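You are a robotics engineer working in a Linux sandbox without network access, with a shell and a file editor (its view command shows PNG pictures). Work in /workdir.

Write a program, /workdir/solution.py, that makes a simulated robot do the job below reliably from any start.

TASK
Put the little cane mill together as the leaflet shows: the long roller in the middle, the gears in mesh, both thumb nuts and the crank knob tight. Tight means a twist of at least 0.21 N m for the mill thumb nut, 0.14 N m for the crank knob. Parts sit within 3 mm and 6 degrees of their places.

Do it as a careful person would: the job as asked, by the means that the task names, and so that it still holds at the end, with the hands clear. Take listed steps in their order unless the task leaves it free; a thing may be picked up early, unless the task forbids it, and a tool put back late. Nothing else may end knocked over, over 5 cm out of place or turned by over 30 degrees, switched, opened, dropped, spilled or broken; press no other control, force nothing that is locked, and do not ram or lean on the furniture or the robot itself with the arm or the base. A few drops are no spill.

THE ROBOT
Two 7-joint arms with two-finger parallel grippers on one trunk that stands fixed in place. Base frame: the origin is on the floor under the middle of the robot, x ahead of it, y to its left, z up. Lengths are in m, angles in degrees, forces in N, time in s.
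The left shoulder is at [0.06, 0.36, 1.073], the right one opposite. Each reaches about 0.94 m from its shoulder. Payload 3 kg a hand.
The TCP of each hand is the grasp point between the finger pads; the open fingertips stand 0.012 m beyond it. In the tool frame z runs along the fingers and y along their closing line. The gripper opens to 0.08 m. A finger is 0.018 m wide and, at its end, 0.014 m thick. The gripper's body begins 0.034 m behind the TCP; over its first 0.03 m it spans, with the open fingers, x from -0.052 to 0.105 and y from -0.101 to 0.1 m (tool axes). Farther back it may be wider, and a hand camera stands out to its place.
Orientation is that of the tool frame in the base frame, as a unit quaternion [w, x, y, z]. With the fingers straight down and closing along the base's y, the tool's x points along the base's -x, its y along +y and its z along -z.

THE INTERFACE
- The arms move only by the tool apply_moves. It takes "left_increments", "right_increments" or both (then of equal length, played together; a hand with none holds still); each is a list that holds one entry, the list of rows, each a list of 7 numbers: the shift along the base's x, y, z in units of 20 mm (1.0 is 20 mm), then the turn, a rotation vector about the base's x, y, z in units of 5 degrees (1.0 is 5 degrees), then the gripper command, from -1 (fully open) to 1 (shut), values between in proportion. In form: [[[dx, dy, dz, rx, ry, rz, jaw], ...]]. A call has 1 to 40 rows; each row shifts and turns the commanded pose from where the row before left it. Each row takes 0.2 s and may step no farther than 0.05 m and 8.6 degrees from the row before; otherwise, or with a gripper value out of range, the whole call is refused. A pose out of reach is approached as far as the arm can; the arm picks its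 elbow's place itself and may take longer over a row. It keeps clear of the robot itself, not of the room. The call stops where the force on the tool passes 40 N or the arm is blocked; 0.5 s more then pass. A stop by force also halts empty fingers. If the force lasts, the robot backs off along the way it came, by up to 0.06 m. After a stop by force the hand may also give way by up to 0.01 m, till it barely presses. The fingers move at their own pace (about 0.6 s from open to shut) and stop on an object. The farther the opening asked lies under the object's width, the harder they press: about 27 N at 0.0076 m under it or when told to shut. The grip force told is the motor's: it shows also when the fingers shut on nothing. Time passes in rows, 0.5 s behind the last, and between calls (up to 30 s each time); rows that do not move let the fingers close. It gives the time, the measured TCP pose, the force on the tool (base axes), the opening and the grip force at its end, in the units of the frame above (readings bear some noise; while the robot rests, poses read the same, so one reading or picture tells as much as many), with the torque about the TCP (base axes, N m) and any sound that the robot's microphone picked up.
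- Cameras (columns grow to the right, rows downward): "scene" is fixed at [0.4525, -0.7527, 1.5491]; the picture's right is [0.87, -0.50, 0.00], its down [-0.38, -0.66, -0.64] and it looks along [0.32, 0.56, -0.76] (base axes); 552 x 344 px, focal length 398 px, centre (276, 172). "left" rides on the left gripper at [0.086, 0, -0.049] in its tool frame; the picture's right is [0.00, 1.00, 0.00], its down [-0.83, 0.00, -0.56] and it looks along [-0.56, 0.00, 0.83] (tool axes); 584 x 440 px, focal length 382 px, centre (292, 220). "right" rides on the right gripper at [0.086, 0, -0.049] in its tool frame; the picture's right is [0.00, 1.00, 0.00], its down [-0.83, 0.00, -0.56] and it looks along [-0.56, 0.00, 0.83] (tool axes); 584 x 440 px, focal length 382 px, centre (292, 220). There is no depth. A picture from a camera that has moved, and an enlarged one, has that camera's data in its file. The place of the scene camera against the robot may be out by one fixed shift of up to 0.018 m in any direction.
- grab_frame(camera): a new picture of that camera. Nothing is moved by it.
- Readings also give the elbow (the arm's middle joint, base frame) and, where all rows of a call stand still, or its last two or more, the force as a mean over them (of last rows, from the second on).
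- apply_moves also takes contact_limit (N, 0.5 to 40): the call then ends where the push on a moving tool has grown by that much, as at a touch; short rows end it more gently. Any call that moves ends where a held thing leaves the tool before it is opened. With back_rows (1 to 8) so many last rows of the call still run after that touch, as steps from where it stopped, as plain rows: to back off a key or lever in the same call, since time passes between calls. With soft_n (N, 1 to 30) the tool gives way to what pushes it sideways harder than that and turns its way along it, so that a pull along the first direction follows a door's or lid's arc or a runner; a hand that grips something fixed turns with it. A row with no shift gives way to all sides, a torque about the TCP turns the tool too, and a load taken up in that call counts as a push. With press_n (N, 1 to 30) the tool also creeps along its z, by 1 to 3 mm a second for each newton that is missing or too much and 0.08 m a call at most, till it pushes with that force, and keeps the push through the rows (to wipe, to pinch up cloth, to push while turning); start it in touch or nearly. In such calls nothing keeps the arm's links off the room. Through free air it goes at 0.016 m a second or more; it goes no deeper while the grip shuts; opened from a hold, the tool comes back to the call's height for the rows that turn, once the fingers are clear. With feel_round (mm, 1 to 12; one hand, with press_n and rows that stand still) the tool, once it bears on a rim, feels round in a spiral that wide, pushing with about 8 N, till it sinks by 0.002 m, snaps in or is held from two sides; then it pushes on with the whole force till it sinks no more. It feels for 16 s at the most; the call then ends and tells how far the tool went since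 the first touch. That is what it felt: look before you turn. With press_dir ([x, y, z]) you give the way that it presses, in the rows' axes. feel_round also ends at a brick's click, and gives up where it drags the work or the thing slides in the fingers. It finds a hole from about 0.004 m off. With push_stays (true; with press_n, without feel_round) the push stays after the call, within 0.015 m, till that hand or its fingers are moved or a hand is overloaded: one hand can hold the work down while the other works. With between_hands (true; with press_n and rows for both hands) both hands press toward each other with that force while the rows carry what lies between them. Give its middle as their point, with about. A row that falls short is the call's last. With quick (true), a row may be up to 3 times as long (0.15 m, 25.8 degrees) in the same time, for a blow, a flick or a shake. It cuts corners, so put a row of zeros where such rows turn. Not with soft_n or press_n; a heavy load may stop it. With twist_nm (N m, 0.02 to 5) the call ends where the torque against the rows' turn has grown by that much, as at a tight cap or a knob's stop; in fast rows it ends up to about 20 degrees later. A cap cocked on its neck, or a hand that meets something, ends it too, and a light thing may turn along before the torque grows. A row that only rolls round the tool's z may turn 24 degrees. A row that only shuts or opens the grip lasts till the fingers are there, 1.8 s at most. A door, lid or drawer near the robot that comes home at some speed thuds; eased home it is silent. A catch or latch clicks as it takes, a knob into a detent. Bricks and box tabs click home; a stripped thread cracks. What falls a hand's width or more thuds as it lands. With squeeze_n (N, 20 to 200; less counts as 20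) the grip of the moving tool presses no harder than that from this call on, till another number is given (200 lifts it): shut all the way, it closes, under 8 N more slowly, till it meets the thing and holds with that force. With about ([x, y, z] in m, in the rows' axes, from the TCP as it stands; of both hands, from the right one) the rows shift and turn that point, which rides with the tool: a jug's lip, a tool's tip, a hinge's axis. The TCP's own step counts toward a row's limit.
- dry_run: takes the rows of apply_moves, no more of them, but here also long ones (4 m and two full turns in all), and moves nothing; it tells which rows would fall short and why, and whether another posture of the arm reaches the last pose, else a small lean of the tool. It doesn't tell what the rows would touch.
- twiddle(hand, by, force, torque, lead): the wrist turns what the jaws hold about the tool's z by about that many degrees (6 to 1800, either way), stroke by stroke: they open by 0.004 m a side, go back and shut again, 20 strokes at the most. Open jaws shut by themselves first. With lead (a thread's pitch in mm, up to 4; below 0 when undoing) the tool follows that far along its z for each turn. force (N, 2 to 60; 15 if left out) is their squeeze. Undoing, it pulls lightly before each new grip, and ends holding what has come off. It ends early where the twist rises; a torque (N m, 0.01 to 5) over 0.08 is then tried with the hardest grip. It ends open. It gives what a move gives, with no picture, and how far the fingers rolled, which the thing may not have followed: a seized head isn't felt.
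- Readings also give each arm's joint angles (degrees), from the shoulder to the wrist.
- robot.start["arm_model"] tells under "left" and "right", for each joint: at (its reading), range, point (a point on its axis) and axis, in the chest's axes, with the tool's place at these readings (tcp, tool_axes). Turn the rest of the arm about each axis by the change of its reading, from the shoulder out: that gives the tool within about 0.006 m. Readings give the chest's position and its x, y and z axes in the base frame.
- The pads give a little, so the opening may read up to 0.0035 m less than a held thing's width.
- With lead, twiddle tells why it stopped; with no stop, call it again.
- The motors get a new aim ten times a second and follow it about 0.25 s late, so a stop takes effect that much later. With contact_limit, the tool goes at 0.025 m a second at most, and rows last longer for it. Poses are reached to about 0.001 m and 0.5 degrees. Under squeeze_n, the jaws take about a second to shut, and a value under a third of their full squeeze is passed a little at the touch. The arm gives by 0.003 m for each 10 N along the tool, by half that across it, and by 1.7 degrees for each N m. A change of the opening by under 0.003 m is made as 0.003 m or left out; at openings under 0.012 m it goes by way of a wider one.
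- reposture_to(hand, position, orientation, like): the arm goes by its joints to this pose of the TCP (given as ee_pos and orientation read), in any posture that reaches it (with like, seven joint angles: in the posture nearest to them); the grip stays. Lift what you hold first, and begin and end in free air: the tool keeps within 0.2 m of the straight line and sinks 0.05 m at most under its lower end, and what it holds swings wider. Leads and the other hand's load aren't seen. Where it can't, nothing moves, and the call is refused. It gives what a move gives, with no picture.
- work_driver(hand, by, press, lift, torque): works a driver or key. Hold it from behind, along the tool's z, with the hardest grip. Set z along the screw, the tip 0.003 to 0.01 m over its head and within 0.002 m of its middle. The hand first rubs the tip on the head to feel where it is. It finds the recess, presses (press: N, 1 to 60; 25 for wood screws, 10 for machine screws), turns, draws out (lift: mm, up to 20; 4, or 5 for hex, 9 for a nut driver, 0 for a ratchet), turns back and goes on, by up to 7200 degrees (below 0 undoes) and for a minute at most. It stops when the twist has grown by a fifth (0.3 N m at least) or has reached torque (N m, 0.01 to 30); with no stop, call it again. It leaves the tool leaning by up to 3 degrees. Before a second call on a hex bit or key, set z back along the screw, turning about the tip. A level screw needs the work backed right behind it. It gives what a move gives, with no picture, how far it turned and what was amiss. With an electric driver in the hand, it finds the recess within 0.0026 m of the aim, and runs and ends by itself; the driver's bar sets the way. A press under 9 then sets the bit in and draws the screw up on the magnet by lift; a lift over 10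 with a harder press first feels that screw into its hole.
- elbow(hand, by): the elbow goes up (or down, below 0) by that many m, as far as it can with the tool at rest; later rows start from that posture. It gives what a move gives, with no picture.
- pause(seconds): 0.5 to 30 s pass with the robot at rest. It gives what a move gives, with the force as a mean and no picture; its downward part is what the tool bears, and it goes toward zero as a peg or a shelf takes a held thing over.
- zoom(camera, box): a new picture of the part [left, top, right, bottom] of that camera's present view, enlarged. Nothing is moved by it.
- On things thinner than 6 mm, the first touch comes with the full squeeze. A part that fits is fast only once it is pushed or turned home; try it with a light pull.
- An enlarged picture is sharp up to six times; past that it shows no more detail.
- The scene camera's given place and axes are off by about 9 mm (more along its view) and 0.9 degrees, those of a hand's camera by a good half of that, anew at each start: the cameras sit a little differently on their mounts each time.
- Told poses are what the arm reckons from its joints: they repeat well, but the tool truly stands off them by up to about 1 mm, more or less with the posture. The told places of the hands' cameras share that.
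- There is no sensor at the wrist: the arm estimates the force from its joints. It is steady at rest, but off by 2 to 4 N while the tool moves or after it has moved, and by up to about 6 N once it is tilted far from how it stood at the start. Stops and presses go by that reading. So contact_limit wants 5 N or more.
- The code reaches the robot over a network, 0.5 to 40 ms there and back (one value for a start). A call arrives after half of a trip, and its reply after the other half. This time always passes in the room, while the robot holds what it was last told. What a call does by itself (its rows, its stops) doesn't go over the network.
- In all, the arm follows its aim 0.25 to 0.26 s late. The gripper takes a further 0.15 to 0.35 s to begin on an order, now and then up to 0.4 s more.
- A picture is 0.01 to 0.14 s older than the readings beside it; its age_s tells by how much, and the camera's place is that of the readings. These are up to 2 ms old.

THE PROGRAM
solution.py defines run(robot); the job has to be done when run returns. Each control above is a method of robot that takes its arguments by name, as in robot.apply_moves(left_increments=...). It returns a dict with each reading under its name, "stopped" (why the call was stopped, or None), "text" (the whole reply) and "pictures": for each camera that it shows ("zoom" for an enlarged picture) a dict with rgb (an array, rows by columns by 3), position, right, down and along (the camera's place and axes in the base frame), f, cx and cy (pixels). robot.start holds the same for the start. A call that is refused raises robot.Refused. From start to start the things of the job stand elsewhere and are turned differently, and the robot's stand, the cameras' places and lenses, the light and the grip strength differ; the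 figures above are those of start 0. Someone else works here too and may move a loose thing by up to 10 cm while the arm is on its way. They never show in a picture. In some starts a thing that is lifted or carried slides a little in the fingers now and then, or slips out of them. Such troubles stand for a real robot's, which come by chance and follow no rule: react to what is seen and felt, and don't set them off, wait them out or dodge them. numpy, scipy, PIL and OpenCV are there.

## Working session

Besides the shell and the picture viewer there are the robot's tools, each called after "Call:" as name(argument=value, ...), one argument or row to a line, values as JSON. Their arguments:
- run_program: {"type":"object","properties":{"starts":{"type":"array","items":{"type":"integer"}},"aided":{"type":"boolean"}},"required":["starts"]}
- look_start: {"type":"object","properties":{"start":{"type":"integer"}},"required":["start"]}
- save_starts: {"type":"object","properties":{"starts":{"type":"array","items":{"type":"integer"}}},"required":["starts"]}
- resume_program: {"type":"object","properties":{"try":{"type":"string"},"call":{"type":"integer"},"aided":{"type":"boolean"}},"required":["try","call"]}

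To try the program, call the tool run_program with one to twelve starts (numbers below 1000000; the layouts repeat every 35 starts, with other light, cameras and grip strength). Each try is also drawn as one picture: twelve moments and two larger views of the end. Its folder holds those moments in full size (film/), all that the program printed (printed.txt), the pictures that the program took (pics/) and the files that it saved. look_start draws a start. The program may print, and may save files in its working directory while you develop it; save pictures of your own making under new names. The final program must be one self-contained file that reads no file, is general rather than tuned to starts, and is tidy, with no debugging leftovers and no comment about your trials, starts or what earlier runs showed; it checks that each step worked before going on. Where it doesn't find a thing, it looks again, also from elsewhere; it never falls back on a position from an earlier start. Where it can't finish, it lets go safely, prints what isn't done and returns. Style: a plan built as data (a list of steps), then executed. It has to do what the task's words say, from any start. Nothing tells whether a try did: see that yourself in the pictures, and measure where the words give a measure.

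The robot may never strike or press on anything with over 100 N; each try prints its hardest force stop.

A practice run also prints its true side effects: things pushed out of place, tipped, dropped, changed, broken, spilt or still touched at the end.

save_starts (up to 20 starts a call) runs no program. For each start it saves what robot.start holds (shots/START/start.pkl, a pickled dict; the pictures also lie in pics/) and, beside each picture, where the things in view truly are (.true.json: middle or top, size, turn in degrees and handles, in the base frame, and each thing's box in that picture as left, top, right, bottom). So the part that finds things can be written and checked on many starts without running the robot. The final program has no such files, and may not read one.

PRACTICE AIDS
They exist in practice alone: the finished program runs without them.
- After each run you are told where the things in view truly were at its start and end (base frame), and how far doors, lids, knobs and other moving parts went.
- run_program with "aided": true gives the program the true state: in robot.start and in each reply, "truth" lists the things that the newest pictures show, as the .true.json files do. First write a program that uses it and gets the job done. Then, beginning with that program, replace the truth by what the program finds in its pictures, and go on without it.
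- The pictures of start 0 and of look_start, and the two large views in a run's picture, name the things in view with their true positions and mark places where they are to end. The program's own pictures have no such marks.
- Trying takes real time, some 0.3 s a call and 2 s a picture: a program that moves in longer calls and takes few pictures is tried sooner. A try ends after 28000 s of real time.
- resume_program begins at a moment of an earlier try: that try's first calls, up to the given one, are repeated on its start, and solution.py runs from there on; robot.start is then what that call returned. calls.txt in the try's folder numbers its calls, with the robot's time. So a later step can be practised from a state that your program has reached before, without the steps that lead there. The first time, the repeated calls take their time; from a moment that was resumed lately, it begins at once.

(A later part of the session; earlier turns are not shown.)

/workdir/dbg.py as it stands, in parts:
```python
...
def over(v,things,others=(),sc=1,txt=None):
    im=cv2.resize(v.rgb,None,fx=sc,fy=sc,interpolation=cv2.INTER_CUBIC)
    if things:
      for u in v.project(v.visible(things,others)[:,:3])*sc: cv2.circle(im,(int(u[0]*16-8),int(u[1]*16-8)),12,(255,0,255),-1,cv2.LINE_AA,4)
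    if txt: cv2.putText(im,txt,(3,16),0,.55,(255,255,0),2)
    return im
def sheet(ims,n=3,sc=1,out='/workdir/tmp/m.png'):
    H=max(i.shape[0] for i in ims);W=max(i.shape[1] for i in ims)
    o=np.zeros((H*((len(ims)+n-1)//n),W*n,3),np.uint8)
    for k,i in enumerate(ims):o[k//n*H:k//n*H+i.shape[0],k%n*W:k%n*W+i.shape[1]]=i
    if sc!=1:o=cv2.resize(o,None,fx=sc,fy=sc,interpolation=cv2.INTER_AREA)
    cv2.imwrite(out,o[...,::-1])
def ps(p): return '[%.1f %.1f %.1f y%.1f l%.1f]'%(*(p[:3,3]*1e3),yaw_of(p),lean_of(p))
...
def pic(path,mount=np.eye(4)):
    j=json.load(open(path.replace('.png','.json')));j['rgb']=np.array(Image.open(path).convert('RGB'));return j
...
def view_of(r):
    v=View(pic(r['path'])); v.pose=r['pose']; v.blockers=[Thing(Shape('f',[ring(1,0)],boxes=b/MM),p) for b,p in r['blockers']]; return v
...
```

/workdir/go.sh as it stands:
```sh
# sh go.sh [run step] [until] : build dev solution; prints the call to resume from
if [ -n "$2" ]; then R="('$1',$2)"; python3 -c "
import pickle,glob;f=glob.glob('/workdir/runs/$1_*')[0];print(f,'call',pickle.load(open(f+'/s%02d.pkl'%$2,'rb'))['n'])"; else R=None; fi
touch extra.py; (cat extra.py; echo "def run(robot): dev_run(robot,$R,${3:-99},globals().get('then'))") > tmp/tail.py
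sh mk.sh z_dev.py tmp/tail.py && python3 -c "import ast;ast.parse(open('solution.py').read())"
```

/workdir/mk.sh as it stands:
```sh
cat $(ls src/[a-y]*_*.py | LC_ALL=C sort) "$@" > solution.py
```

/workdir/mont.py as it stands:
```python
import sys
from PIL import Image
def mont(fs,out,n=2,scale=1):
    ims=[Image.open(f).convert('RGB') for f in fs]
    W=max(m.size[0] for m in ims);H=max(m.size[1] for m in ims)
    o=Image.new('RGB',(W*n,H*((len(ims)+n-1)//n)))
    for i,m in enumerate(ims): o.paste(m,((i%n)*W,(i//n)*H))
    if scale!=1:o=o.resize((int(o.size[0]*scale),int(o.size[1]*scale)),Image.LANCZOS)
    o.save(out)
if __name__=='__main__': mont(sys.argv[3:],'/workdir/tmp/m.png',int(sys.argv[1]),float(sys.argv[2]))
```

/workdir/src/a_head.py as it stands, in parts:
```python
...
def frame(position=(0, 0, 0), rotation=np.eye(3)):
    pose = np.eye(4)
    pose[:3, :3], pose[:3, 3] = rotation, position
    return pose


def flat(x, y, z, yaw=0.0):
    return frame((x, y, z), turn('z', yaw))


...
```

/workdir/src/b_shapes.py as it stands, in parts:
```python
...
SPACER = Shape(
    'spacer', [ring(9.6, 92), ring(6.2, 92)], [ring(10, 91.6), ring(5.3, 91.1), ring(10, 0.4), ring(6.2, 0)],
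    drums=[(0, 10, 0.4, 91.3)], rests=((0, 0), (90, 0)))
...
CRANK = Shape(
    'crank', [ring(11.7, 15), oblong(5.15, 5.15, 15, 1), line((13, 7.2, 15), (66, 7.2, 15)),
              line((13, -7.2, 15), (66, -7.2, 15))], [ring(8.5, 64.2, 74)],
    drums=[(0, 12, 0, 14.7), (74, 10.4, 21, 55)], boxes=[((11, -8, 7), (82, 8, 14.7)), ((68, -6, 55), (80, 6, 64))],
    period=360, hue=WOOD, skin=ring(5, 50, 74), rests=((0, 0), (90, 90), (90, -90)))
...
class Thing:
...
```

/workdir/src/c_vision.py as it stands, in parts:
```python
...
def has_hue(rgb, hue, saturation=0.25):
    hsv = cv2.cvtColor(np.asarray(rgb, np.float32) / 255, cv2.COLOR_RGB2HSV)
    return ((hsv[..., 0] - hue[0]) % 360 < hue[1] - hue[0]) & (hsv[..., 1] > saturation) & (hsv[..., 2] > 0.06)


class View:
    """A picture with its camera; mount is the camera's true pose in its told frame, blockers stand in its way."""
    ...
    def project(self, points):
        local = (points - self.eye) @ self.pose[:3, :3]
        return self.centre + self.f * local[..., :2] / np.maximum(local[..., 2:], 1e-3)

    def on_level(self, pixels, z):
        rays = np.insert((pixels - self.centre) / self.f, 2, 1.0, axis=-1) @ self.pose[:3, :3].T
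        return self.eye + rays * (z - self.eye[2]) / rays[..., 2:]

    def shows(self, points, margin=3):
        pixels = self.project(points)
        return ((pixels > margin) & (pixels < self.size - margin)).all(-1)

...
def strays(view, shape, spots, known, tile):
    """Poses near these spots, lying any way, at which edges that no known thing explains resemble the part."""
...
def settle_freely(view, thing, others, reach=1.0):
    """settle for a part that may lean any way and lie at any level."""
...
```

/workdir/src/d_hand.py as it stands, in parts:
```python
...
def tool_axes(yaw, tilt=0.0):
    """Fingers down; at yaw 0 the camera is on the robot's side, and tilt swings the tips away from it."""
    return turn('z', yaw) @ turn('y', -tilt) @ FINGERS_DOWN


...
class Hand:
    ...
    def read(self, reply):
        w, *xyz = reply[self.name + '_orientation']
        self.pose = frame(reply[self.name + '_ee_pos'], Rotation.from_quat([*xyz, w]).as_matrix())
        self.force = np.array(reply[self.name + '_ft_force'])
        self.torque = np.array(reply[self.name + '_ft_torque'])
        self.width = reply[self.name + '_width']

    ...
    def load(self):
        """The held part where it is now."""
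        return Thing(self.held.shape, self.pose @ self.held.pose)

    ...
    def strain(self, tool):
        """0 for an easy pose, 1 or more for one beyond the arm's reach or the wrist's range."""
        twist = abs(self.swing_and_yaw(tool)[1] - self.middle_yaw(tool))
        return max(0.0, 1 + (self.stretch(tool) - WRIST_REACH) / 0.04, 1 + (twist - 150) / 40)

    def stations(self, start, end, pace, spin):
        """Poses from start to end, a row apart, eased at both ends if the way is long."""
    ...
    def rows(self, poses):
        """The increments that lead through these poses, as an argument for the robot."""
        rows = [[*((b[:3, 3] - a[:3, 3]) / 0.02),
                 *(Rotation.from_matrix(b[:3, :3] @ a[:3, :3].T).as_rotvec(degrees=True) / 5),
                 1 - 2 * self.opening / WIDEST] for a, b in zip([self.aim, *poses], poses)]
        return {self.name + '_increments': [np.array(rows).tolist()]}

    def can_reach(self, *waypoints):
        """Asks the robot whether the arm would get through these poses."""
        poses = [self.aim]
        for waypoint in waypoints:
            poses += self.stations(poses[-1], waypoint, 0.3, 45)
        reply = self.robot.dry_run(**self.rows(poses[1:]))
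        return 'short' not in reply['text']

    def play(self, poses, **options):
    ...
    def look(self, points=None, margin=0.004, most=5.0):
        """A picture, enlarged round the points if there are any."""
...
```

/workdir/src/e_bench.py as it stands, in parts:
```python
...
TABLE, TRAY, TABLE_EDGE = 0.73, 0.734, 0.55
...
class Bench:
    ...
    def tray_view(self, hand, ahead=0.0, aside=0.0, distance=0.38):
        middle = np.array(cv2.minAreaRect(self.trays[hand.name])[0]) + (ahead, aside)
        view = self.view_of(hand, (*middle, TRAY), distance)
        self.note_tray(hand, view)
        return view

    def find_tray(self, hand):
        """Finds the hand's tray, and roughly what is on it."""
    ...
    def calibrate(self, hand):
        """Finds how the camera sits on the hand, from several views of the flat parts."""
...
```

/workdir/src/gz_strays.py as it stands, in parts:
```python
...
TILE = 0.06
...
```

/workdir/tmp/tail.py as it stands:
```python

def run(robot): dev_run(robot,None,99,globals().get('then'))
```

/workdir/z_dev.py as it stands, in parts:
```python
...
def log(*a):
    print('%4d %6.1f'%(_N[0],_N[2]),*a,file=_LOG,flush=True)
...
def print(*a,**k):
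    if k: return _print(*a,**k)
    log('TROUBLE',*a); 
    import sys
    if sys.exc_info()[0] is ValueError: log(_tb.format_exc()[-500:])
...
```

```bash
cd /workdir && cat src/h_steps.py src/p_plan.py z_dev.py dbg.py L.sh
```

```text
# ---------------------------------------------------------------- the kinds of step

@dataclass
class Fit:
    """One part goes to its seat, x along the row and level over the table (mm).

    entry is the height over the seat at which it first meets the mill, onto the shape that it meets,
    mark the radius and the level of what it meets on that, and yaws the turns at which it may sit.
    """
    hand: str
    shape: Shape
    x: float
    level: float
    entry: float
    onto: Shape
    mark: tuple
    yaws: tuple = tuple(range(0, 360, 15))

    @property
    def name(self):
        return f'fit the {self.shape.name} at {self.x:+} mm, {self.level} mm up'

    def seat(self, bench, yaw=0):
        return bench.base @ flat(self.x * MM, 0, self.level * MM, yaw)

    def hover(self, seat):
        return shifted(seat, (self.entry * MM + HOVER) * UP)

    def marked(self, bench):
        return apply(bench.base, ring(self.mark[0], self.mark[1] + 0.5, self.x)[:, :3])

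    def receiver(self, bench):
        """The fitted part that this one goes onto; None for the base."""
        return None if self.onto is BASE else bench.fitted_at([self.onto], 0 if self.onto is PLATE else self.x)

    def is_seated(self, bench, thing):
        off = inverse(self.seat(bench)) @ thing.pose
        return np.abs(off[:3, 3]).max() < 0.0035 and lean_of(off) < 6

    def note_seated(self, bench, pose):
        bench.fitted.append(Thing(self.shape, flat(self.x * MM, 0, self.level * MM, yaw_of(inverse(bench.base) @ pose))))

    def gather(self, bench, hand):
        """Finds the parts of this shape that have gone astray and sets them right. Returns whether one sits in the seat."""
        for _ in range(6):
            if bench.misses(self.shape):
                hints = [shifted(self.seat(bench, yaw), share * self.entry * MM * UP)
                         for yaw in self.yaws[:3 if self.shape.period else 1] for share in (0, 0.5, 1)]
                thing = search(bench, self.shape, hints)
                if thing and self.is_seated(bench, thing):
                    self.note_seated(bench, thing.pose)
                    return True
                bench.loose += [thing] if thing else []
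            astray = [thing for thing in bench.known(self.shape) if not is_handy(bench, hand, thing)]
            if not astray:
                break
            set_right(bench, astray[0])
        return False

    def choose(self, bench, hand):
        """The part to take, the tool's pose on it and the yaw at which to seat it."""
        grip, mill = GRIPS[self.shape], bench.mill
        width = grip.width * MM + 2 * GAP
        there = nearby(bench.obstacles(), self.seat(bench))
        things = [thing for thing in bench.known(self.shape) if is_handy(bench, hand, thing)]

        def cost_of_seating(tool, yaw):
            seat = self.seat(bench, yaw)
            cost = awkwardness(hand, seat @ tool, width - GAP, there) + bench.whim()
            if cost < 10:
                camera = hand.camera_at(self.hover(seat) @ tool)
                for weight, points in ((6, Thing(self.shape, self.hover(seat)).top), (2, self.marked(bench))):
                    cost += weight * (1 - camera.unhidden(points, mill).mean())
            return cost

        options = []
        for tool in grip.poses():
            seating, yaw = min((cost_of_seating(tool, yaw), yaw) for yaw in self.yaws)
            for thing in things:
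                here = nearby(bench.obstacles(but=thing), thing.pose)
                options += [(seating + awkwardness(hand, pose @ tool, width, here) + 6 * (1 + tool[2, 2]) + bench.whim(),
                             thing, pose, tool, yaw) for pose in turns(thing.pose, self.shape.period)]
        if not options:
            raise Trouble(f'no {self.shape.name} is to be had')
        _, thing, thing.pose, tool, yaw = min(options, key=first)
        return thing, tool, yaw

    def sight(self, bench, hand, yaw):
        """Measures the mill from where the hand will bring the part. Returns the seat."""
        spot = np.array([self.x, 0, self.mark[1]])
        if bench.refit(hand.look(), (4, 4, 3, 0, 0, 1), spot) < 0.7 * CONVINCING:
            raise Trouble('the mill is not where it was')
        return self.sight_closely(bench, hand, yaw) if self.mark[0] < STUD else self.seat(bench, yaw)

    def sight_closely(self, bench, hand, yaw):
        part, mark = self.receiver(bench), self.marked(bench)
        motion, share = fit(hand.look(mark, margin=0.012), [bench.placed(part) if part else bench.mill[0]], frame(mark.mean(0)),
                            (1, 1, 0.4, 0, 0, 0.3), (2, 2, 0, 0, 0, 0), bench.rest_of_mill(part), grain=0.3)
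        return motion @ self.seat(bench, yaw) if share > 0.8 * CONVINCING else self.seat(bench, yaw)

    def insert(self, bench, hand, seat, yaw):
        return feed(hand, seat, self.entry * MM)

    def check(self, bench, hand, seat):
        thing = Thing(self.shape, seat)
        seen, share = settle(hand.look(thing.hull), thing, (2, 2, 2, 1, 1, 3), (2, 2, 3, 0, 0, 0), bench.mill)
        if share < CONVINCING or np.abs(seen.top - thing.top).mean(0).max() > 0.0035:
            raise Trouble(f'the {self.shape.name} is not seen in its seat')

    def __call__(self, bench):
        hand, width = bench.hands[self.hand], GRIPS[self.shape].width * MM
        if self.gather(bench, hand):
            return
        thing, tool, yaw = self.choose(bench, hand)
        hand.jaws(width + 2 * GAP)
        bench.travel(hand, self.hover(self.seat(bench, yaw)) @ tool)
        seat = self.sight(bench, hand, yaw)
        take(bench, hand, thing, tool, width)
        for _ in range(3):
            bench.travel(hand, self.hover(seat) @ inverse(hand.held.pose))
            if not gauge(hand, bench.mill):
                raise Trouble(f'the {self.shape.name} does not sit well in the fingers')
            hand.home_in(self.hover(seat) @ inverse(hand.held.pose), pace=0.005, spin=3)
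            if self.insert(bench, hand, seat, yaw):
                break
        else:
            raise Trouble(f'the {self.shape.name} does not go in')
        seat = flat(*seat[:3, 3], yaw_of(hand.load.pose))
        release(bench, hand)
        self.check(bench, hand, seat)
        self.note_seated(bench, seat)


@dataclass
class FitOnSquare(Fit):
    """The part goes onto a roller's square as that stands, and is turned with it to its yaw at turn_at mm over the seat."""
    turn_at: float = 6

    def sight_closely(self, bench, hand, yaw):
        part, seat = self.receiver(bench), self.seat(bench, yaw)
        roller = bench.placed(part)
        view = hand.look(roller.hull[roller.hull[:, 2] > seat[2, 3] - 0.005])
        seen, share = settle_turned(view, roller, (1, 1, 0.5, 0, 0, 10), bench.rest_of_mill(part), 15)
        if share < CONVINCING:
            raise Trouble("the roller's square is not to be seen")
        part.pose = flat(*part.pose[:3, 3], yaw_of(inverse(bench.base) @ seen.pose))
        return flat(*seen.pose[:2, 3], seat[2, 3], yaw_of(seat) + wrap(yaw_of(seen.pose) - yaw_of(seat), 90))

    def insert(self, bench, hand, seat, yaw):
        if not feed(hand, seat, self.entry * MM, self.turn_at * MM):
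            return False
        roller = self.receiver(bench)
        for extra in (0, 7, -7, 14):
            load = upright(hand.load.pose)
            wanted = flat(*load[:2, 3], seat[2, 3] + self.turn_at * MM, yaw_of(self.seat(bench, yaw + extra)))
            hand.go(flat(*wanted[:3, 3], yaw_of(load)) @ inverse(load) @ hand.pose, wanted @ inverse(load) @ hand.pose,
                    pace=0.004, spin=3)
            roller.pose = flat(*roller.pose[:3, 3], yaw + extra)
            if abs(lower(hand, seat, self.entry * MM)) < 0.0035:
                return True
        raise Trouble(f'the {self.shape.name} does not go down its square')


@dataclass
class Tighten:
    """The part that rests on its thread is screwed down to its level (mm) with that pitch, and tightened (N m)."""
    hand: str
    shape: Shape
    x: float
    level: float
    pitch: float
    twist: float

    @property
    def name(self):
        return f'tighten the {self.shape.name} at {self.x:+} mm'

    @property
    def opening(self):
        return GRIPS[self.shape].width * MM + 0.008

    def locate(self, bench, hand):
        """Looks at the part from just above. Returns the point at which to grip it and the point at which that ends."""
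        part, lift = bench.fitted_at([self.shape], self.x), (GRIPS[self.shape].tips + 12) * MM * UP
        thing = bench.placed(part)
        hand.jaws(self.opening)
        bench.travel(hand, frame(thing.pose[:3, 3] + lift + 0.03 * UP, tool_axes(hand.swing_and_yaw(hand.aim)[1])))
        seen, share = settle(hand.look(thing.hull), thing, (1.5, 1.5, 3, 0, 0, 0), (4, 4, 9, 0, 0, 0), grain=0.4)
        if share < CONVINCING:
            raise Trouble(f'the {self.shape.name} is not on its thread')
        part.pose[2, 3] = max(seen.pose[2, 3] - TABLE, self.level * MM)
        return (np.array([*seen.pose[:2, 3], TABLE + level]) + lift for level in (part.pose[2, 3], self.level * MM))

    def free_yaws(self, bench, hand, spot):
        """The ends of the widest run of yaws through which the hand turns freely there, clockwise."""
        obstacles = nearby(bench.obstacles(), frame(spot))
        obstacles = obstacles[obstacles[:, 2] > spot[2] - 0.002]
        yaws = hand.middle_yaw(frame(spot, FINGERS_DOWN)) + np.arange(140, -141, -5)
        runs = itertools.groupby(yaws, lambda yaw: clearance(frame(spot, tool_axes(yaw)), self.opening, obstacles) > 0.0025)
        run = max((list(run) for free, run in runs if free), key=len)
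        return run[0], run[-1]

    def stroke(self, hand, spot, start, end, squeeze=20, **options):
        """Grips the part at one yaw, turns it toward the other and lets go. Returns the twist that it held."""
        if hand.roll_to(start):
            raise Trouble(f'the hand met something beside the {self.shape.name}')
        hand.home_in(frame(spot, tool_axes(start)), pace=0.008)
        hand.jaws(0, squeeze)
        if hand.width < self.opening - 0.014:
            raise Trouble(f'the fingers did not close on the {self.shape.name}')
        hand.roll_to(end, **options)
        loaded = hand.torque[2]
        hand.jaws(self.opening, squeeze)
        return loaded - hand.torque[2]

    def run_down(self, bench, hand):
        """Screws the part down with a light grip. Returns the point at which it is gripped then."""
        for rounds in range(4):
            spot, floor = self.locate(bench, hand)
            if rounds and spot[2] < floor[2] + 0.002:
                return floor
            while spot[2] > floor[2] - 0.3 * self.pitch * MM:
                at = np.maximum(spot - 0.4 * self.pitch * MM * UP, floor)
                start, end = self.free_yaws(bench, hand, at)
                self.stroke(hand, at, start, end)
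                spot[2] -= (start - end) / 360 * self.pitch * MM
        raise Trouble(f'the {self.shape.name} does not run down its thread')

    def pull_tight(self, hand, spot, start, end):
        """Turns on with the hardest grip till the part holds the twist, with some to spare."""
        held = 0
        for stroke in range(40):
            twist = self.stroke(hand, spot, start, start - 24, 200, spin=1.5, twist_nm=1.5 * self.twist)
            held = held + 1 if twist > self.twist * (1.15 if stroke < 8 else 1.03) else 0
            if held == 2:
                return
            if twist < 0.3 * self.twist:
                self.stroke(hand, spot, start, end)
        raise Trouble(f'the {self.shape.name} does not get tight')

    def __call__(self, bench):
        hand = bench.hands[self.hand]
        spot = self.run_down(bench, hand)
        self.pull_tight(hand, spot, *self.free_yaws(bench, hand, spot))
        hand.rise(0.05)


@dataclass
class TightenOnCrank(Tighten):
    """The crank would turn along, so it is brought round to that heading, where the other hand stands in its way."""
    heading: float = 120

    def see_crank(self, bench, hand):
        part = bench.fitted_at([CRANK], 0)
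        crank = bench.placed(part)
        view = bench.view_of(hand, crank.pose[:3, 3], 0.3)
        seen, share = settle_turned(view, crank, (2, 2, 1, 0, 0, 4), bench.rest_of_mill(part), 8)
        if share < 0.8 * CONVINCING:
            raise Trouble('the crank is not to be seen')
        part.pose = flat(*part.pose[:3, 3], yaw_of(inverse(bench.base) @ seen.pose))
        return seen.pose

    def __call__(self, bench):
        hand = bench.hands[self.hand]
        helper, spot = bench.other(hand), self.run_down(bench, hand)
        for _ in range(6):
            crank = self.see_crank(bench, hand)
            ahead = (yaw_of(crank) - self.heading + 25) % 360 - 25
            start, end = self.free_yaws(bench, hand, spot)
            bench.travel(hand, frame(spot + 0.03 * UP, tool_axes(yaw_of(crank) if ahead < 25 else start)))
            if ahead < 25:
                break
            for _ in range(2):
                self.stroke(hand, spot, start, start - ahead / 2, spin=8)
        else:
            raise Trouble('the crank does not come round')
        stop = frame(apply(crank, np.array([74, 0, 45]) * MM), tool_axes(yaw_of(crank) - 180, 55))
        before = stop @ frame(-0.09 * UP)
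        helper.jaws(0.036)
        helper.move(before)
        if helper.go(stop, pace=0.005, contact_limit=8):
            raise Trouble("the fingers met the crank's handle")
        self.pull_tight(hand, spot, yaw_of(crank) + 20, yaw_of(crank) - 20)
        helper.jaws(0.05)
        helper.move(before, pace=0.015)
        hand.rise(0.05)


# ---------------------------------------------------------------- the plan

@dataclass
class Chore:
    """A step that is one action on the whole bench."""
    name: str
    action: object

    def __call__(self, bench):
        self.action(bench)


def get_to_know(name):
    def action(bench):
        hand = bench.hands[name]
        bench.find_tray(hand)
        bench.calibrate(hand)
        bench.survey(hand)
    return action


OFFSET_YAWS, SQUARE_YAWS = tuple(range(15, 360, 30)), (0, 90, 180, 270)
OUTER, STUDS = (-PITCH, PITCH), (-STUD, STUD)
PLAN = [
    Chore('look over the left tray', get_to_know('left')),
    Chore('look over the right tray', get_to_know('right')),
    Chore('draw the base within reach', draw_base_near),
    *[Fit('left', BUSH, x, 20, 10, BASE, (11, 30)) for x in HOLES],
    *[Fit('left', SHORT_ROLLER, x, 23, 15, BUSH, (10, 38), OFFSET_YAWS) for x in OUTER],
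    Fit('left', LONG_ROLLER, 0, 23, 15, BUSH, (10, 38), SQUARE_YAWS),
    *[Fit('right', SPACER, x, 18, 120, BASE, (3, 138)) for x in STUDS],
    Fit('right', PLATE, 0, 110, 61, BASE, (STUD, 138), (0, 180)),
    *[Fit('left', BUSH, x, 110, 36, PLATE, (11, 120)) for x in OUTER],
    Fit('left', BUSH, 0, 110, 61, PLATE, (11, 120)),
    *[step for x in STUDS for step in (Fit('right', NUT, x, 128, 10, BASE, (3, 138)),
                                       Tighten('right', NUT, x, 120, pitch=1.25, twist=0.21))],
    *[FitOnSquare('left', GEAR, x, 128, 18, SHORT_ROLLER, (5, 146), OFFSET_YAWS) for x in OUTER],
    FitOnSquare('left', GEAR, 0, 128, 43, LONG_ROLLER, (5, 158), SQUARE_YAWS, turn_at=18),
    FitOnSquare('right', CRANK, 0, 142, 29, LONG_ROLLER, (5, 158), SQUARE_YAWS, turn_at=4),
    Fit('right', KNOB, 0, 163, 8, LONG_ROLLER, (2, 171)),
    TightenOnCrank('right', KNOB, 0, 157, pitch=1.0, twist=0.14),
]
ATTEMPTS = 7


# ---------------------------------------------------------------- carrying it out

def free_hands(bench):
    """Backs both hands off from whatever they were at, and sets down what they hold."""
    for hand in bench.hands.values():
        if not hand.held:
            hand.let_go(hand.width + 2 * GAP)
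        hand.go(shifted(hand.aim, max(0.0, min(0.06, 1.0 - hand.position[2])) * UP), pace=0.01)
    for hand in bench.hands.values():
        if hand.held:
            put_away(bench, hand)


def carry_out(bench, step):
    """Tries the step till it works, with the bench put in order after each setback. Returns whether it did."""
    for bench.setbacks in range(ATTEMPTS):
        try:
            if bench.setbacks:
                free_hands(bench)
                if bench.base is not None:
                    bench.find_base(bench.hands['right'])
            step(bench)
            return True
        except (Trouble, ValueError, bench.robot.Refused) as trouble:
            print(f'{step.name}: {trouble}')
            if isinstance(trouble, Slip):
                bench.last_seen = trouble.place
    return False


# ======== dev tail
import time as _time, pickle as _pickle, traceback as _tb
import zlib as _zlib; _FITS=open('fits.pkl','wb')
_LOG=open('log.txt','w'); _N=[0,0,0.0]; _T0=_time.time()
def log(*a):
    print('%4d %6.1f'%(_N[0],_N[2]),*a,file=_LOG,flush=True)
def ps(p): return '[%.1f %.1f %.1f y%.1f l%.1f]'%(*(p[:3,3]*1e3),yaw_of(p),lean_of(p))
def pt(p): return '[%.1f %.1f %.1f y%.0f t%.0f]'%(*(p[:3,3]*1e3),yaw_of(p[:3,:3]@FINGERS_DOWN),180-lean_of(p))
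class Spy:
    def __init__(s,r): s._r=r; s.start=r.start; s.Refused=r.Refused
    def __getattr__(s,n):
        f=getattr(s._r,n)
        def g(**k):
            r=f(**k); _N[0]+=1; _N[2]=r.get('t',_N[2]) or _N[2]
            if 'truth' in r: s.truth=r['truth']
            if 'feel_round' in k: log('   feel',(r['stopped'] or '')[25:80],' | '.join(l for l in r['text'].split('\n') if 'since the first' in l)[-60:])
            elif r.get('stopped') and 'contact_limit' not in k and 'twist_nm' not in k or n not in('apply_moves','zoom','grab_frame'): log('   !',n,{a:b for a,b in k.items() if 'incr' not in a},(r.get('stopped') or '')[:75], '' if n=='apply_moves' else ' | '.join(l for l in r['text'].split('\n') if not l.strip().startswith(('left_','right_','t:','chest')))[:500])
            snd=[l for l in r['text'].split('\n') if any(w in l.lower() for w in('sound','thud','click','heard'))]
            if snd: log('   ~',snd)
            return r
        return g
def overlay(v,things,others=(),txt=''):
    im=v.rgb.copy()
    if things:
      for u in v.project(v.visible(things,others)[:,:3]): cv2.circle(im,(int(u[0]*16-8),int(u[1]*16-8)),10,(255,0,255),-1,cv2.LINE_AA,4)
    cv2.putText(im,txt,(3,16),0,.55,(255,255,0),2); _N[1]+=1
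    cv2.imwrite('o%04d_%d.jpg'%(_N[0],_N[1]),im[...,::-1],[1,85])
_fit=fit; QUIET=('recognise','adjust_mount','spot_base','confirm','settle_turned')
def fit(view,things,pivot,slack,span=(0,)*6,others=(),grain=.6):
    m,share=_fit(view,things,pivot,slack,span,others,grain)
    st=[f.name for f in _tb.extract_stack()]
    _pickle.dump(dict(n=_N[0],who=[n for n in st if n not in('fit','settle')][-2:],crc=_zlib.crc32(view.rgb.tobytes()),pose=view.pose,blockers=[(t.shape.boxes,t.pose) for t in view.blockers],things=[_th(t) for t in things],pivot=pivot,slack=slack,span=span,others=[_th(t) for t in others],grain=grain,m=m,share=share),_FITS); _FITS.flush()
    if not any(q in st for q in QUIET):
        d=inverse(pivot)@m@pivot; who=[n for n in st if n not in('fit','settle')][-1]
        txt='%s %s %.2f'%(who,things[0].shape.name,share)
        log('   fit',txt,'d',np.round(d[:3,3]*1e3,1),np.round(Rotation.from_matrix(d[:3,:3]).as_rotvec(degrees=True),1),ps(m@things[0].pose))
        overlay(view,[Thing(t.shape,m@t.pose) for t in things],others,txt)
    return m,share
_adj=adjust_mount
def adjust_mount(v,t,k):
    m,mv,e=_adj(v,t,k); log('   mount',np.round(m[:3,3]*1e3,1),np.round(Rotation.from_matrix(m[:3,:3]).as_rotvec(degrees=True),2),'err %.2f z %.1f'%(e,np.mean([x.pose[2,3]-LEVELS.get(x.shape,TRAY) for x in mv])*1e3)); return m,mv,e
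_fp=Towing.first_pull
def _first_pull(s):
    r=_fp(s); b=s.bench.base; p=np.array([[*b[:2,3],np.radians(yaw_of(b))]])
    log('   tow',ps(b),'short %.1f room %.1f'%(s.shortfall(p)[0]*1e3,s.room(p)[0]*1e3),r and (r[0],np.round(r[1]*1e3))); return r
Towing.first_pull=_first_pull
_SH={s.name:s for s in globals().copy().values() if isinstance(s,Shape) and s is not BASE_OUTLINE}
def _th(t): return t and (t.shape.name,t.pose)
def _ht(t): return t and Thing(_SH[t[0]],t[1])
def save_state(b,i):
    d=dict(i=i,n=_N[0],trays=b.trays,homes=[_th(t) for t in b.homes],loose=[_th(t) for t in b.loose],fitted=[_th(t) for t in b.fitted],base=b.base,
           hands={n:dict(aim=h.aim,pose=h.pose,opening=h.opening,mount=h.mount,width=h.width,held=_th(h.held),held_width=h.held_width,squeeze=h.squeeze) for n,h in b.hands.items()})
    _pickle.dump(d,open('s%02d.pkl'%i,'wb'))
def dev_bench(robot,RESUME):
    spy=Spy(robot)
    if not RESUME:
        _pickle.dump(robot.start,open('start.pkl','wb')); return Bench(spy),0
    import glob
    folder=glob.glob('/workdir/runs/%s_*'%RESUME[0])[0]
    spy.start=_pickle.load(open(folder+'/start.pkl','rb')); _pickle.dump(spy.start,open('start.pkl','wb'))
    d=_pickle.load(open(folder+'/s%02d.pkl'%RESUME[1],'rb')); b=Bench(spy); _N[0]=d['n']
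    b.trays,b.base=d['trays'],d['base']; b.loose=[_ht(t) for t in d['loose']]; b.homes=[_ht(t) for t in d.get('homes',[])]; b.fitted=[_ht(t) for t in d['fitted']]
    for n,h in d['hands'].items(): b.hands[n].__dict__.update(h); b.hands[n].held=_ht(h.get('held'))
    return b,d['i']
_lower=lower
def lower(hand,seat,entry,*a,**k):
    g=seat@inverse(hand.held.pose); f0=hand.force.copy(); r=_lower(hand,seat,entry,*a,**k)
    log('   lower short %.1f'%(r*1e3),'dxy',np.round((hand.position-g[:3,3])[:2]*1e3,1),'dF',np.round(hand.force-f0,1),pt(hand.pose)); return r
_jaws=Hand.jaws
def _j(s,o,*a):
    _jaws(s,o,*a)
    if o==0 and not s.opening_log_off: log('   grip w %.1f'%(s.width*1e3),'F %.0f'%s.reply[s.name+'_finger_force'],pt(s.pose))
Hand.jaws=_j
Hand.opening_log_off=property(lambda s:any(f.name =='stroke' for f in _tb.extract_stack()))
_gauge=gauge
def gauge(hand,*a):
    r=_gauge(hand,*a); h=hand.held; log('   in hand',np.round(apply(h.pose,[0,0,h.shape.height])*1e3,1),'w %.1f'%(hand.width*1e3)); return r
_print=print
def print(*a,**k):
    if k: return _print(*a,**k)
    log('TROUBLE',*a); 
    import sys
    if sys.exc_info()[0] is ValueError: log(_tb.format_exc()[-500:])
_search=search
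def search(bench,shape,*a):
    t=_search(bench,shape,*a); log('   found',shape.name,t and ps(t.pose),'real %.0f'%(_time.time()-_T0)); return t
_sd=set_down
def set_down(bench,hand,seat,depth):
    log('   set down',hand.name,'from',pt(hand.pose),'to',ps(seat),pt(seat@inverse(hand.held.pose)),depth); return _sd(bench,hand,seat,depth)
_stroke=Tighten.stroke
def _st(s,hand,spot,a,b,*r,**k):
    t=_stroke(s,hand,spot,a,b,*r,**k); log('   stroke %.0f..%.0f'%(a,b),pt(hand.pose),'T %.2f'%t,r); return t
Tighten.stroke=_st
_stt=settle_turned
def settle_turned(view,thing,slack,others,spacing):
    t,share=_stt(view,thing,slack,others,spacing); log('   turned',t.shape.name,'%.2f'%share,ps(t.pose),'was',ps(thing.pose)); overlay(view,[t],others,'turned %.2f'%share); return t,share
_cf=confirm
def confirm(bench,hand,view,seeds):
    t=_cf(bench,hand,view,seeds); overlay(view,[t] if t else seeds[:3],(),'confirm %s'%bool(t)); return t
def dev_run(robot,RESUME=None,until=99,then=None):
    b,i0=dev_bench(robot,RESUME)
    try:
        for i,step in list(enumerate(PLAN))[i0:until]:
            save_state(b,i); log('STEP',i,step.name,'real %.0f'%(_time.time()-_T0))
            if not carry_out(b,step): log('FAILED'); break
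            if i<2: log('   lacking',[s.name for s in b.lacking(b.hands[['left','right'][i]])])
        save_state(b,max(i0,min(until,len(PLAN)))); log('END real %.0f'%(_time.time()-_T0))
        if then: then(b)
    except Exception:
        log(_tb.format_exc()[-700:])
        for n in ('left','right','scene'): robot.grab_frame(camera=n)
import glob,pickle,time
exec(''.join(open(f).read() for f in sorted(glob.glob('/workdir/src/[a-y]*_*.py'))))
np.set_printoptions(precision=2,suppress=True,linewidth=150)
def mount(fix): return frame(fix[:3],Rotation.from_rotvec(fix[3:6]).as_matrix())
def ld(run,n):
    p=pickle.load(open(glob.glob(f'/workdir/runs/{run}*')[0]+f'/{n}.pkl','rb'))
    return View(p,mount(np.load('/workdir/fix'+p['hand'][0].upper()+'.npy')))
def over(v,things,others=(),sc=1,txt=None):
    im=cv2.resize(v.rgb,None,fx=sc,fy=sc,interpolation=cv2.INTER_CUBIC)
    if things:
      for u in v.project(v.visible(things,others)[:,:3])*sc: cv2.circle(im,(int(u[0]*16-8),int(u[1]*16-8)),12,(255,0,255),-1,cv2.LINE_AA,4)
    if txt: cv2.putText(im,txt,(3,16),0,.55,(255,255,0),2)
    return im
def sheet(ims,n=3,sc=1,out='/workdir/tmp/m.png'):
    H=max(i.shape[0] for i in ims);W=max(i.shape[1] for i in ims)
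    o=np.zeros((H*((len(ims)+n-1)//n),W*n,3),np.uint8)
    for k,i in enumerate(ims):o[k//n*H:k//n*H+i.shape[0],k%n*W:k%n*W+i.shape[1]]=i
    if sc!=1:o=cv2.resize(o,None,fx=sc,fy=sc,interpolation=cv2.INTER_AREA)
    cv2.imwrite(out,o[...,::-1])
def ps(p): return '[%.1f %.1f %.1f y%.1f l%.1f]'%(*(p[:3,3]*1e3),yaw_of(p),lean_of(p))
import json
from PIL import Image
def pic(path,mount=np.eye(4)):
    j=json.load(open(path.replace('.png','.json')));j['rgb']=np.array(Image.open(path).convert('RGB'));return j
def groups(v,t,G,others=(),win=None):
    """per edge group: n, share, median signed offset in mm (outward from projected axis)"""
    k=v.scale(t.hull)*MM
    for name,E in G:
        e=carried(t.pose,E);e=e[v.shows(e[:,:3])];e=e[v.unhidden(e[:,:3],[t,*others])]
        if len(e)<3: continue
        px,n,off,st=v.crossings(e,win or 1.2*k);o,w=pick_crossings(off,st,np.zeros(len(e)),.7*k)
        c=v.project(apply(t.pose,E[:,:3].mean(0)*[1,1,1] if np.ptp(E[:,2])<1e-6 else np.c_[0*E[:,:2],E[:,2]].mean(0)))
        sg=np.sign(((px-c)*n).sum(1));o=o*sg/k;ok=w>.2
        print('   %-14s n%3d found %.2f  off %s'%(name,len(e),ok.mean(),np.percentile(o[ok],[15,50,85]).round(2) if ok.any() else ''))
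import zlib,os,collections
SH={s.name:s for s in list(globals().values()) if isinstance(s,Shape) and s is not BASE_OUTLINE}
def records(pattern):
    for folder in sorted(glob.glob('/workdir/runs/'+pattern)):
        if not os.path.exists(folder+'/fits.pkl'): continue
        if os.path.exists(folder+'/crc.pkl'): crc=pickle.load(open(folder+'/crc.pkl','rb'))
        else:
            crc={zlib.crc32(np.array(Image.open(p).convert('RGB')).tobytes()):p for p in glob.glob(folder+'/pics/*.png')}; pickle.dump(crc,open(folder+'/crc.pkl','wb'))
        f=open(folder+'/fits.pkl','rb')
        while True:
            try: r=pickle.load(f)
            except Exception: break
            if r['crc'] in crc:
                r['path']=crc[r['crc']]; r['run']=os.path.basename(folder)
                r['things']=[Thing(SH[n],p) for n,p in r['things']]; r['others']=[Thing(SH[n],p) for n,p in r['others']]
                yield r
def view_of(r):
    v=View(pic(r['path'])); v.pose=r['pose']; v.blockers=[Thing(Shape('f',[ring(1,0)],boxes=b/MM),p) for b,p in r['blockers']]; return v
def refit_rec(r,v=None,move=np.eye(4)):
    return fit(v or view_of(r),[Thing(t.shape,move@t.pose) for t in r['things']],move@r['pivot'],r['slack'],r['span'],r['others'],r['grain'])
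# sh L.sh RUN_startN [lines]: tail of a log
cat runs/$1/log.txt | grep -v "^  File\|^    \S\|~~~\|\^^^" | tail -n ${2:-12} | sed 's/; the commanded pose is now the measured one//; s/(the readings are from after the stop)//' | cut -c1-${3:-190}
```

```bash
cd /workdir; cat > extra.py <<'EOF'
def then(b):
    h=b.hands['right']
    for goal in (frame((0.6,-0.2,0.9),tool_axes(0)), frame((1.05,-0.2,0.8),tool_axes(0)), frame((0.7,-0.2,0.8),tool_axes(100,50)), frame((0.7,0.25,0.8),tool_axes(170,50))):
        poses=[h.aim]+h.stations(h.aim,goal,0.3,45)
        r=b.robot._r.dry_run(**h.rows(poses[1:]))
        log(list(r.keys()), r['text'], h.strain(goal))
EOF
sh go.sh "" "" 0
```

```text
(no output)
```

Call:
run_program(
  starts=[3],
)

```text
start 3: the program ran to its end; ended at 0 s after 4 calls; force stops 0; side effects: none; picture: runs/029_start3/film.png
truly, at the start (base frame, m): cane mill base middle [0.771, -0.033, 0.799], turned -145.0 degrees; mill bush middle [0.781, 0.329, 0.743], turned -89.0 degrees; mill bush middle [0.721, 0.329, 0.743], turned -89.0 degrees; short mill roller middle [0.861, 0.33, 0.797], turned -89.0 degrees; mill gear middle [0.651, 0.328, 0.741], turned -89.0 degrees; mill bush middle [0.81, 0.214, 0.743], turned 42.0 degrees; mill bush middle [0.715, 0.257, 0.743], turned -56.0 degrees; long mill roller middle [0.863, 0.16, 0.81], turned -89.0 degrees; mill gear middle [0.652, 0.243, 0.741], turned -89.0 degrees; mill bush middle [0.783, 0.159, 0.743], turned -89.0 degrees; mill bush middle [0.723, 0.159, 0.743], turned -89.0 degrees; short mill roller middle [0.862, 0.245, 0.797], turned -89.0 degrees; mill gear middle [0.653, 0.158, 0.741], turned -89.0 degrees; mill spacer middle [0.874, -0.358, 0.78], turned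 -87.0 degrees; mill spacer middle [0.878, -0.418, 0.78], turned -87.0 degrees; mill top plate middle [0.745, -0.32, 0.747], turned -87.0 degrees
truly, at the end (base frame, m): cane mill base middle [0.771, -0.033, 0.799], turned -145.0 degrees; mill bush middle [0.781, 0.329, 0.743], turned -89.0 degrees; mill bush middle [0.721, 0.329, 0.743], turned -89.0 degrees; short mill roller middle [0.861, 0.33, 0.797], turned -89.0 degrees; mill gear middle [0.651, 0.328, 0.741], turned -89.0 degrees; mill bush middle [0.81, 0.214, 0.743], turned 42.0 degrees; mill bush middle [0.715, 0.257, 0.743], turned -56.0 degrees; long mill roller middle [0.863, 0.16, 0.81], turned -89.0 degrees; mill gear middle [0.652, 0.243, 0.741], turned -89.0 degrees; mill bush middle [0.783, 0.159, 0.743], turned -89.0 degrees; mill bush middle [0.723, 0.159, 0.743], turned -89.0 degrees; short mill roller middle [0.862, 0.245, 0.797], turned -89.0 degrees; mill gear middle [0.653, 0.158, 0.741], turned -89.0 degrees; mill spacer middle [0.874, -0.358, 0.78], turned -87.0 degrees; mill spacer middle [0.878, -0.418, 0.78], turned -87.0 degrees; mill top plate middle [0.745, -0.32, 0.747], turned -87.0 degrees
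```

```bash
cd /workdir && cat runs/029_start3/log.txt | cut -c1-700; : > extra.py
```

```text
   0    0.0 END real 0
   0    0.0 ['stopped', 'text', 'every row is in reach', 'pictures'] every row is in reach 0.0
   0    0.0 ['stopped', 'text', 'right hand would fall short', 'pictures'] right hand would fall short: row 2, 3 (row 2: the arm is stretched; short by 0.085 m and 0.0 degrees; no clear posture reaches the last pose from here) 6.351026991261937
   0    0.0 ['stopped', 'text', 'every row is in reach', 'pictures'] every row is in reach 0.0
   0    0.0 ['stopped', 'text', 'right hand would fall short', 'pictures'] right hand would fall short: row 4, 5 (row 4: the arm is stretched; short by 0.058 m and 20.0 degrees; no clear posture reaches the last pose from here) 6.369088026961322
```

```bash
cd /workdir && python3 - <<'EOF'
import re
p='src/d_hand.py';s=open(p).read()
s=s.replace("""        reply = self.robot.dry_run(**self.rows(poses[1:]))
        return 'short' not in reply['text']
""","""        return 'fall short' not in self.robot.dry_run(**self.rows(poses[1:]))['text']
""")
open(p,'w').write(s)
EOF
python3 - <<'EOF'
import json,glob
for s in (2,11,4,9,24,3):
    seen={}
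    for f in glob.glob(f'/workdir/shots/{s}/pics/*.true.json'):
        j=json.load(open(f))
        j=j if isinstance(j,list) else j.get('things',j)
        for t in j:
            if 'crank' in str(t.get('name','')) and 'knob' not in t['name']: seen[t['name']]={k:v for k,v in t.items() if k not in('box','name')}
    print(s,seen)
EOF
ls runs/010_start2 runs/010_start2/pics | head -50
```

```text
2 {}
11 {}
4 {}
9 {}
24 {}
3 {}
runs/010_start2:
calls.txt
film
film.png
pics
printed.txt
solution.py

runs/010_start2/pics:
000_left.json
000_left.png
000_right.json
000_right.png
000_scene.json
000_scene.png
002_left.json
002_left.png
003_zoom.json
003_zoom.png
004_zoom.json
004_zoom.png
005_zoom.json
005_zoom.png
006_zoom.json
006_zoom.png
010_right.json
010_right.png
011_zoom.json
011_zoom.png
012_zoom.json
012_zoom.png
013_zoom.json
013_zoom.png
014_zoom.json
014_zoom.png
```

```bash
cd /workdir && ls shots/2 shots/2/pics; for s in 2 11 4 9 24 3; do echo == $s; python3 - <<EOF
import json,glob
for f in glob.glob('/workdir/shots/$s/**/*.true.json',recursive=True):
    j=json.load(open(f))
    j=j if isinstance(j,list) else list(j.values())[0]
    for t in j:
        if 'crank' in json.dumps(t) and 'knob' not in t.get('name',''): print(f[-22:],json.dumps(t)[:300])
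EOF
done; python3 mont.py 2 1.0 runs/010_start2/pics/010_right.png runs/010_start11/pics/010_right.png
```

```text
shots/2:
pics
start.pkl

shots/2/pics:
000_left.json
000_left.png
000_left.true.json
000_right.json
000_right.png
000_right.true.json
000_scene.json
000_scene.png
000_scene.true.json
== 2
== 11
== 4
== 9
== 24
== 3Traceback (most recent call last):
  File "<stdin>", line 5, in <module>
TypeError: 'float' object is not iterable
Traceback (most recent call last):
  File "<stdin>", line 5, in <module>
TypeError: 'float' object is not iterable
Traceback (most recent call last):
  File "<stdin>", line 5, in <module>
TypeError: 'float' object is not iterable
Traceback (most recent call last):
  File "<stdin>", line 5, in <module>
TypeError: 'float' object is not iterable
Traceback (most recent call last):
  File "<stdin>", line 5, in <module>
TypeError: 'float' object is not iterable
Traceback (most recent call last):
  File "<stdin>", line 5, in <module>
TypeError: 'float' object is not iterable
```

View /workdir/tmp/m.png

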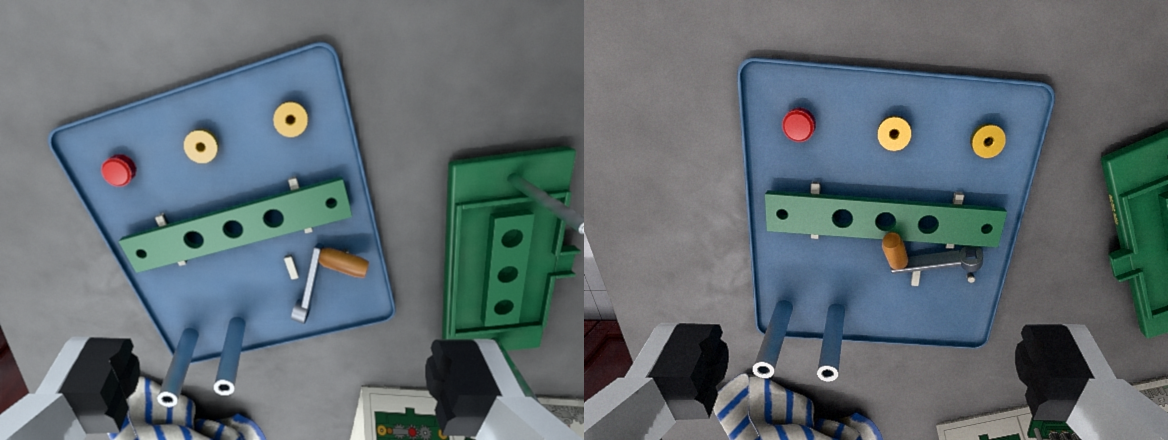

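```bash
cd /workdir && cat > t.py <<'EOF'
from dbg import *
ims=[]
for run in ('010_start2','010_start11'):
    v=View(pic(f'runs/{run}/pics/010_right.png'))
    floor = np.array(list(itertools.product(np.arange(TABLE_EDGE, 1.05, TILE), np.arange(-0.85, 0.8, TILE), [TRAY + 0.004])))
    near = floor[v.shows(floor, -15) & (np.linalg.norm(floor - v.eye, axis=1) < 0.5)]
    t0=time.time(); seeds=strays(v,CRANK,near,[],TILE)[:8]; print(len(near),len(seeds),time.time()-t0)
    res=[]
    for s in seeds:
        t0=time.time(); t,sh=settle_freely(v,s,[],0.7); print(ps(s.pose),ps(t.pose),'%.2f %.1fs'%(sh,time.time()-t0)); res.append((sh,t))
    sh,t=max(res,key=first)
    im=over(v,[t],sc=3); c=(v.project(t.middle)*3).astype(int); ims.append(im[max(0,c[1]-220):c[1]+220,max(0,c[0]-250):c[0]+250])
sheet(ims,2)
EOF
python3 t.py
```

```text
55 4 30.46933627128601
[853.5 -330.3 749.9 y169.0 l90.0] [859.1 -328.6 738.2 y171.9 l79.5] 0.91 0.5s
[845.2 -202.8 749.9 y-162.9 l90.0] [853.2 -201.1 739.3 y-162.8 l95.4] 0.72 0.4s
[674.5 -413.2 749.9 y144.1 l90.0] [676.2 -415.0 734.2 y141.9 l87.8] 0.42 0.3s
[645.9 -328.7 738.0 y-77.1 l0.0] [644.8 -335.8 763.2 y-78.9 l17.8] 0.42 0.3s
58 3 30.199009656906128
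[743.6 -388.4 749.9 y98.3 l90.0] [754.4 -392.0 729.9 y102.3 l105.0] 0.63 0.5s
[711.0 -252.5 749.9 y-73.4 l90.0] [709.2 -251.5 755.1 y-75.7 l89.0] 0.52 0.3s
[668.5 -229.7 749.9 y-129.6 l90.0] [668.9 -228.2 745.4 y-133.2 l88.9] 0.42 0.3s
```

View /workdir/tmp/m.png

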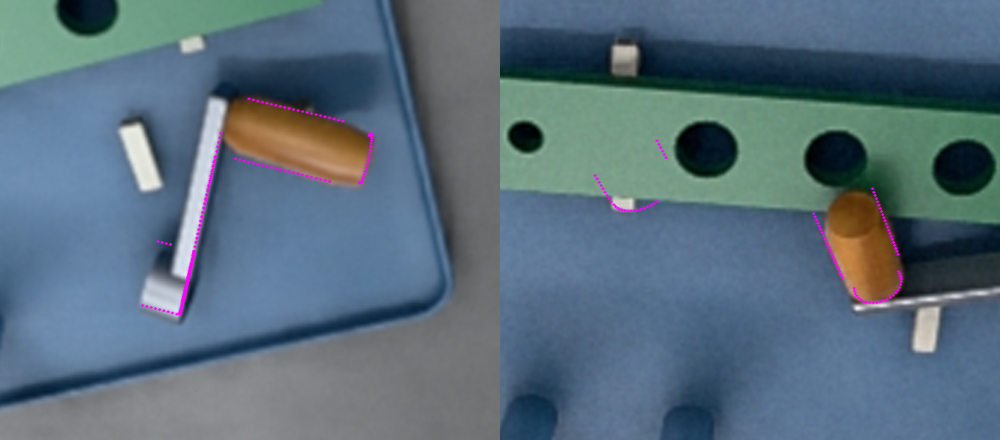

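```bash
cd /workdir && cat > extra.py <<'EOF'
def then(b):
    h=b.hands['right']; b.find_tray(h); b.calibrate(h)
    v=b.tray_view(h,0.04)
    m=has_hue(v.rgb,(15,38),0.55)&(v.rgb.max(2)<205)
    m=cv2.morphologyEx(m.astype(np.uint8),cv2.MORPH_OPEN,np.ones((7,7)))
    n,l,st,c=cv2.connectedComponentsWithStats(m)
    P=[(st[k,4],v.on_level(c[k],TRAY+0.015)) for k in range(1,n)]
    P=[p for p in P if cv2.pointPolygonTest(b.trays['right'],p[1][:2].astype(float),False)>0]
    p=max(P,key=first)[1]; log(p)
    b.loose.append(Thing(SPACER,flat(*p[:2],TRAY-0.03)))
    out=[]
    for yaw,tilt,d in ((0,-8,.3),(0,15,.2),(80,10,.2),(-80,10,.2),(0,-25,.22),(120,20,.2)):
        try:
            v=b.view_of(h,p,d,yaw,tilt); z=h.look(p+0.075*np.array([[1,1,0],[-1,-1,0],[1,-1,0],[-1,1,0]])*.8)
            out.append([dict(rgb=w.rgb,pose=w.pose,f=w.f,centre=w.centre) for w in (v,z)])
        except Trouble as e: log(e)
    _pickle.dump(out,open('crank.pkl','wb'))
    log([t for t in getattr(b.robot,'truth',[]) if 'crank' in str(t)])
EOF
sh go.sh "" "" 0
```

```text
(no output)
```

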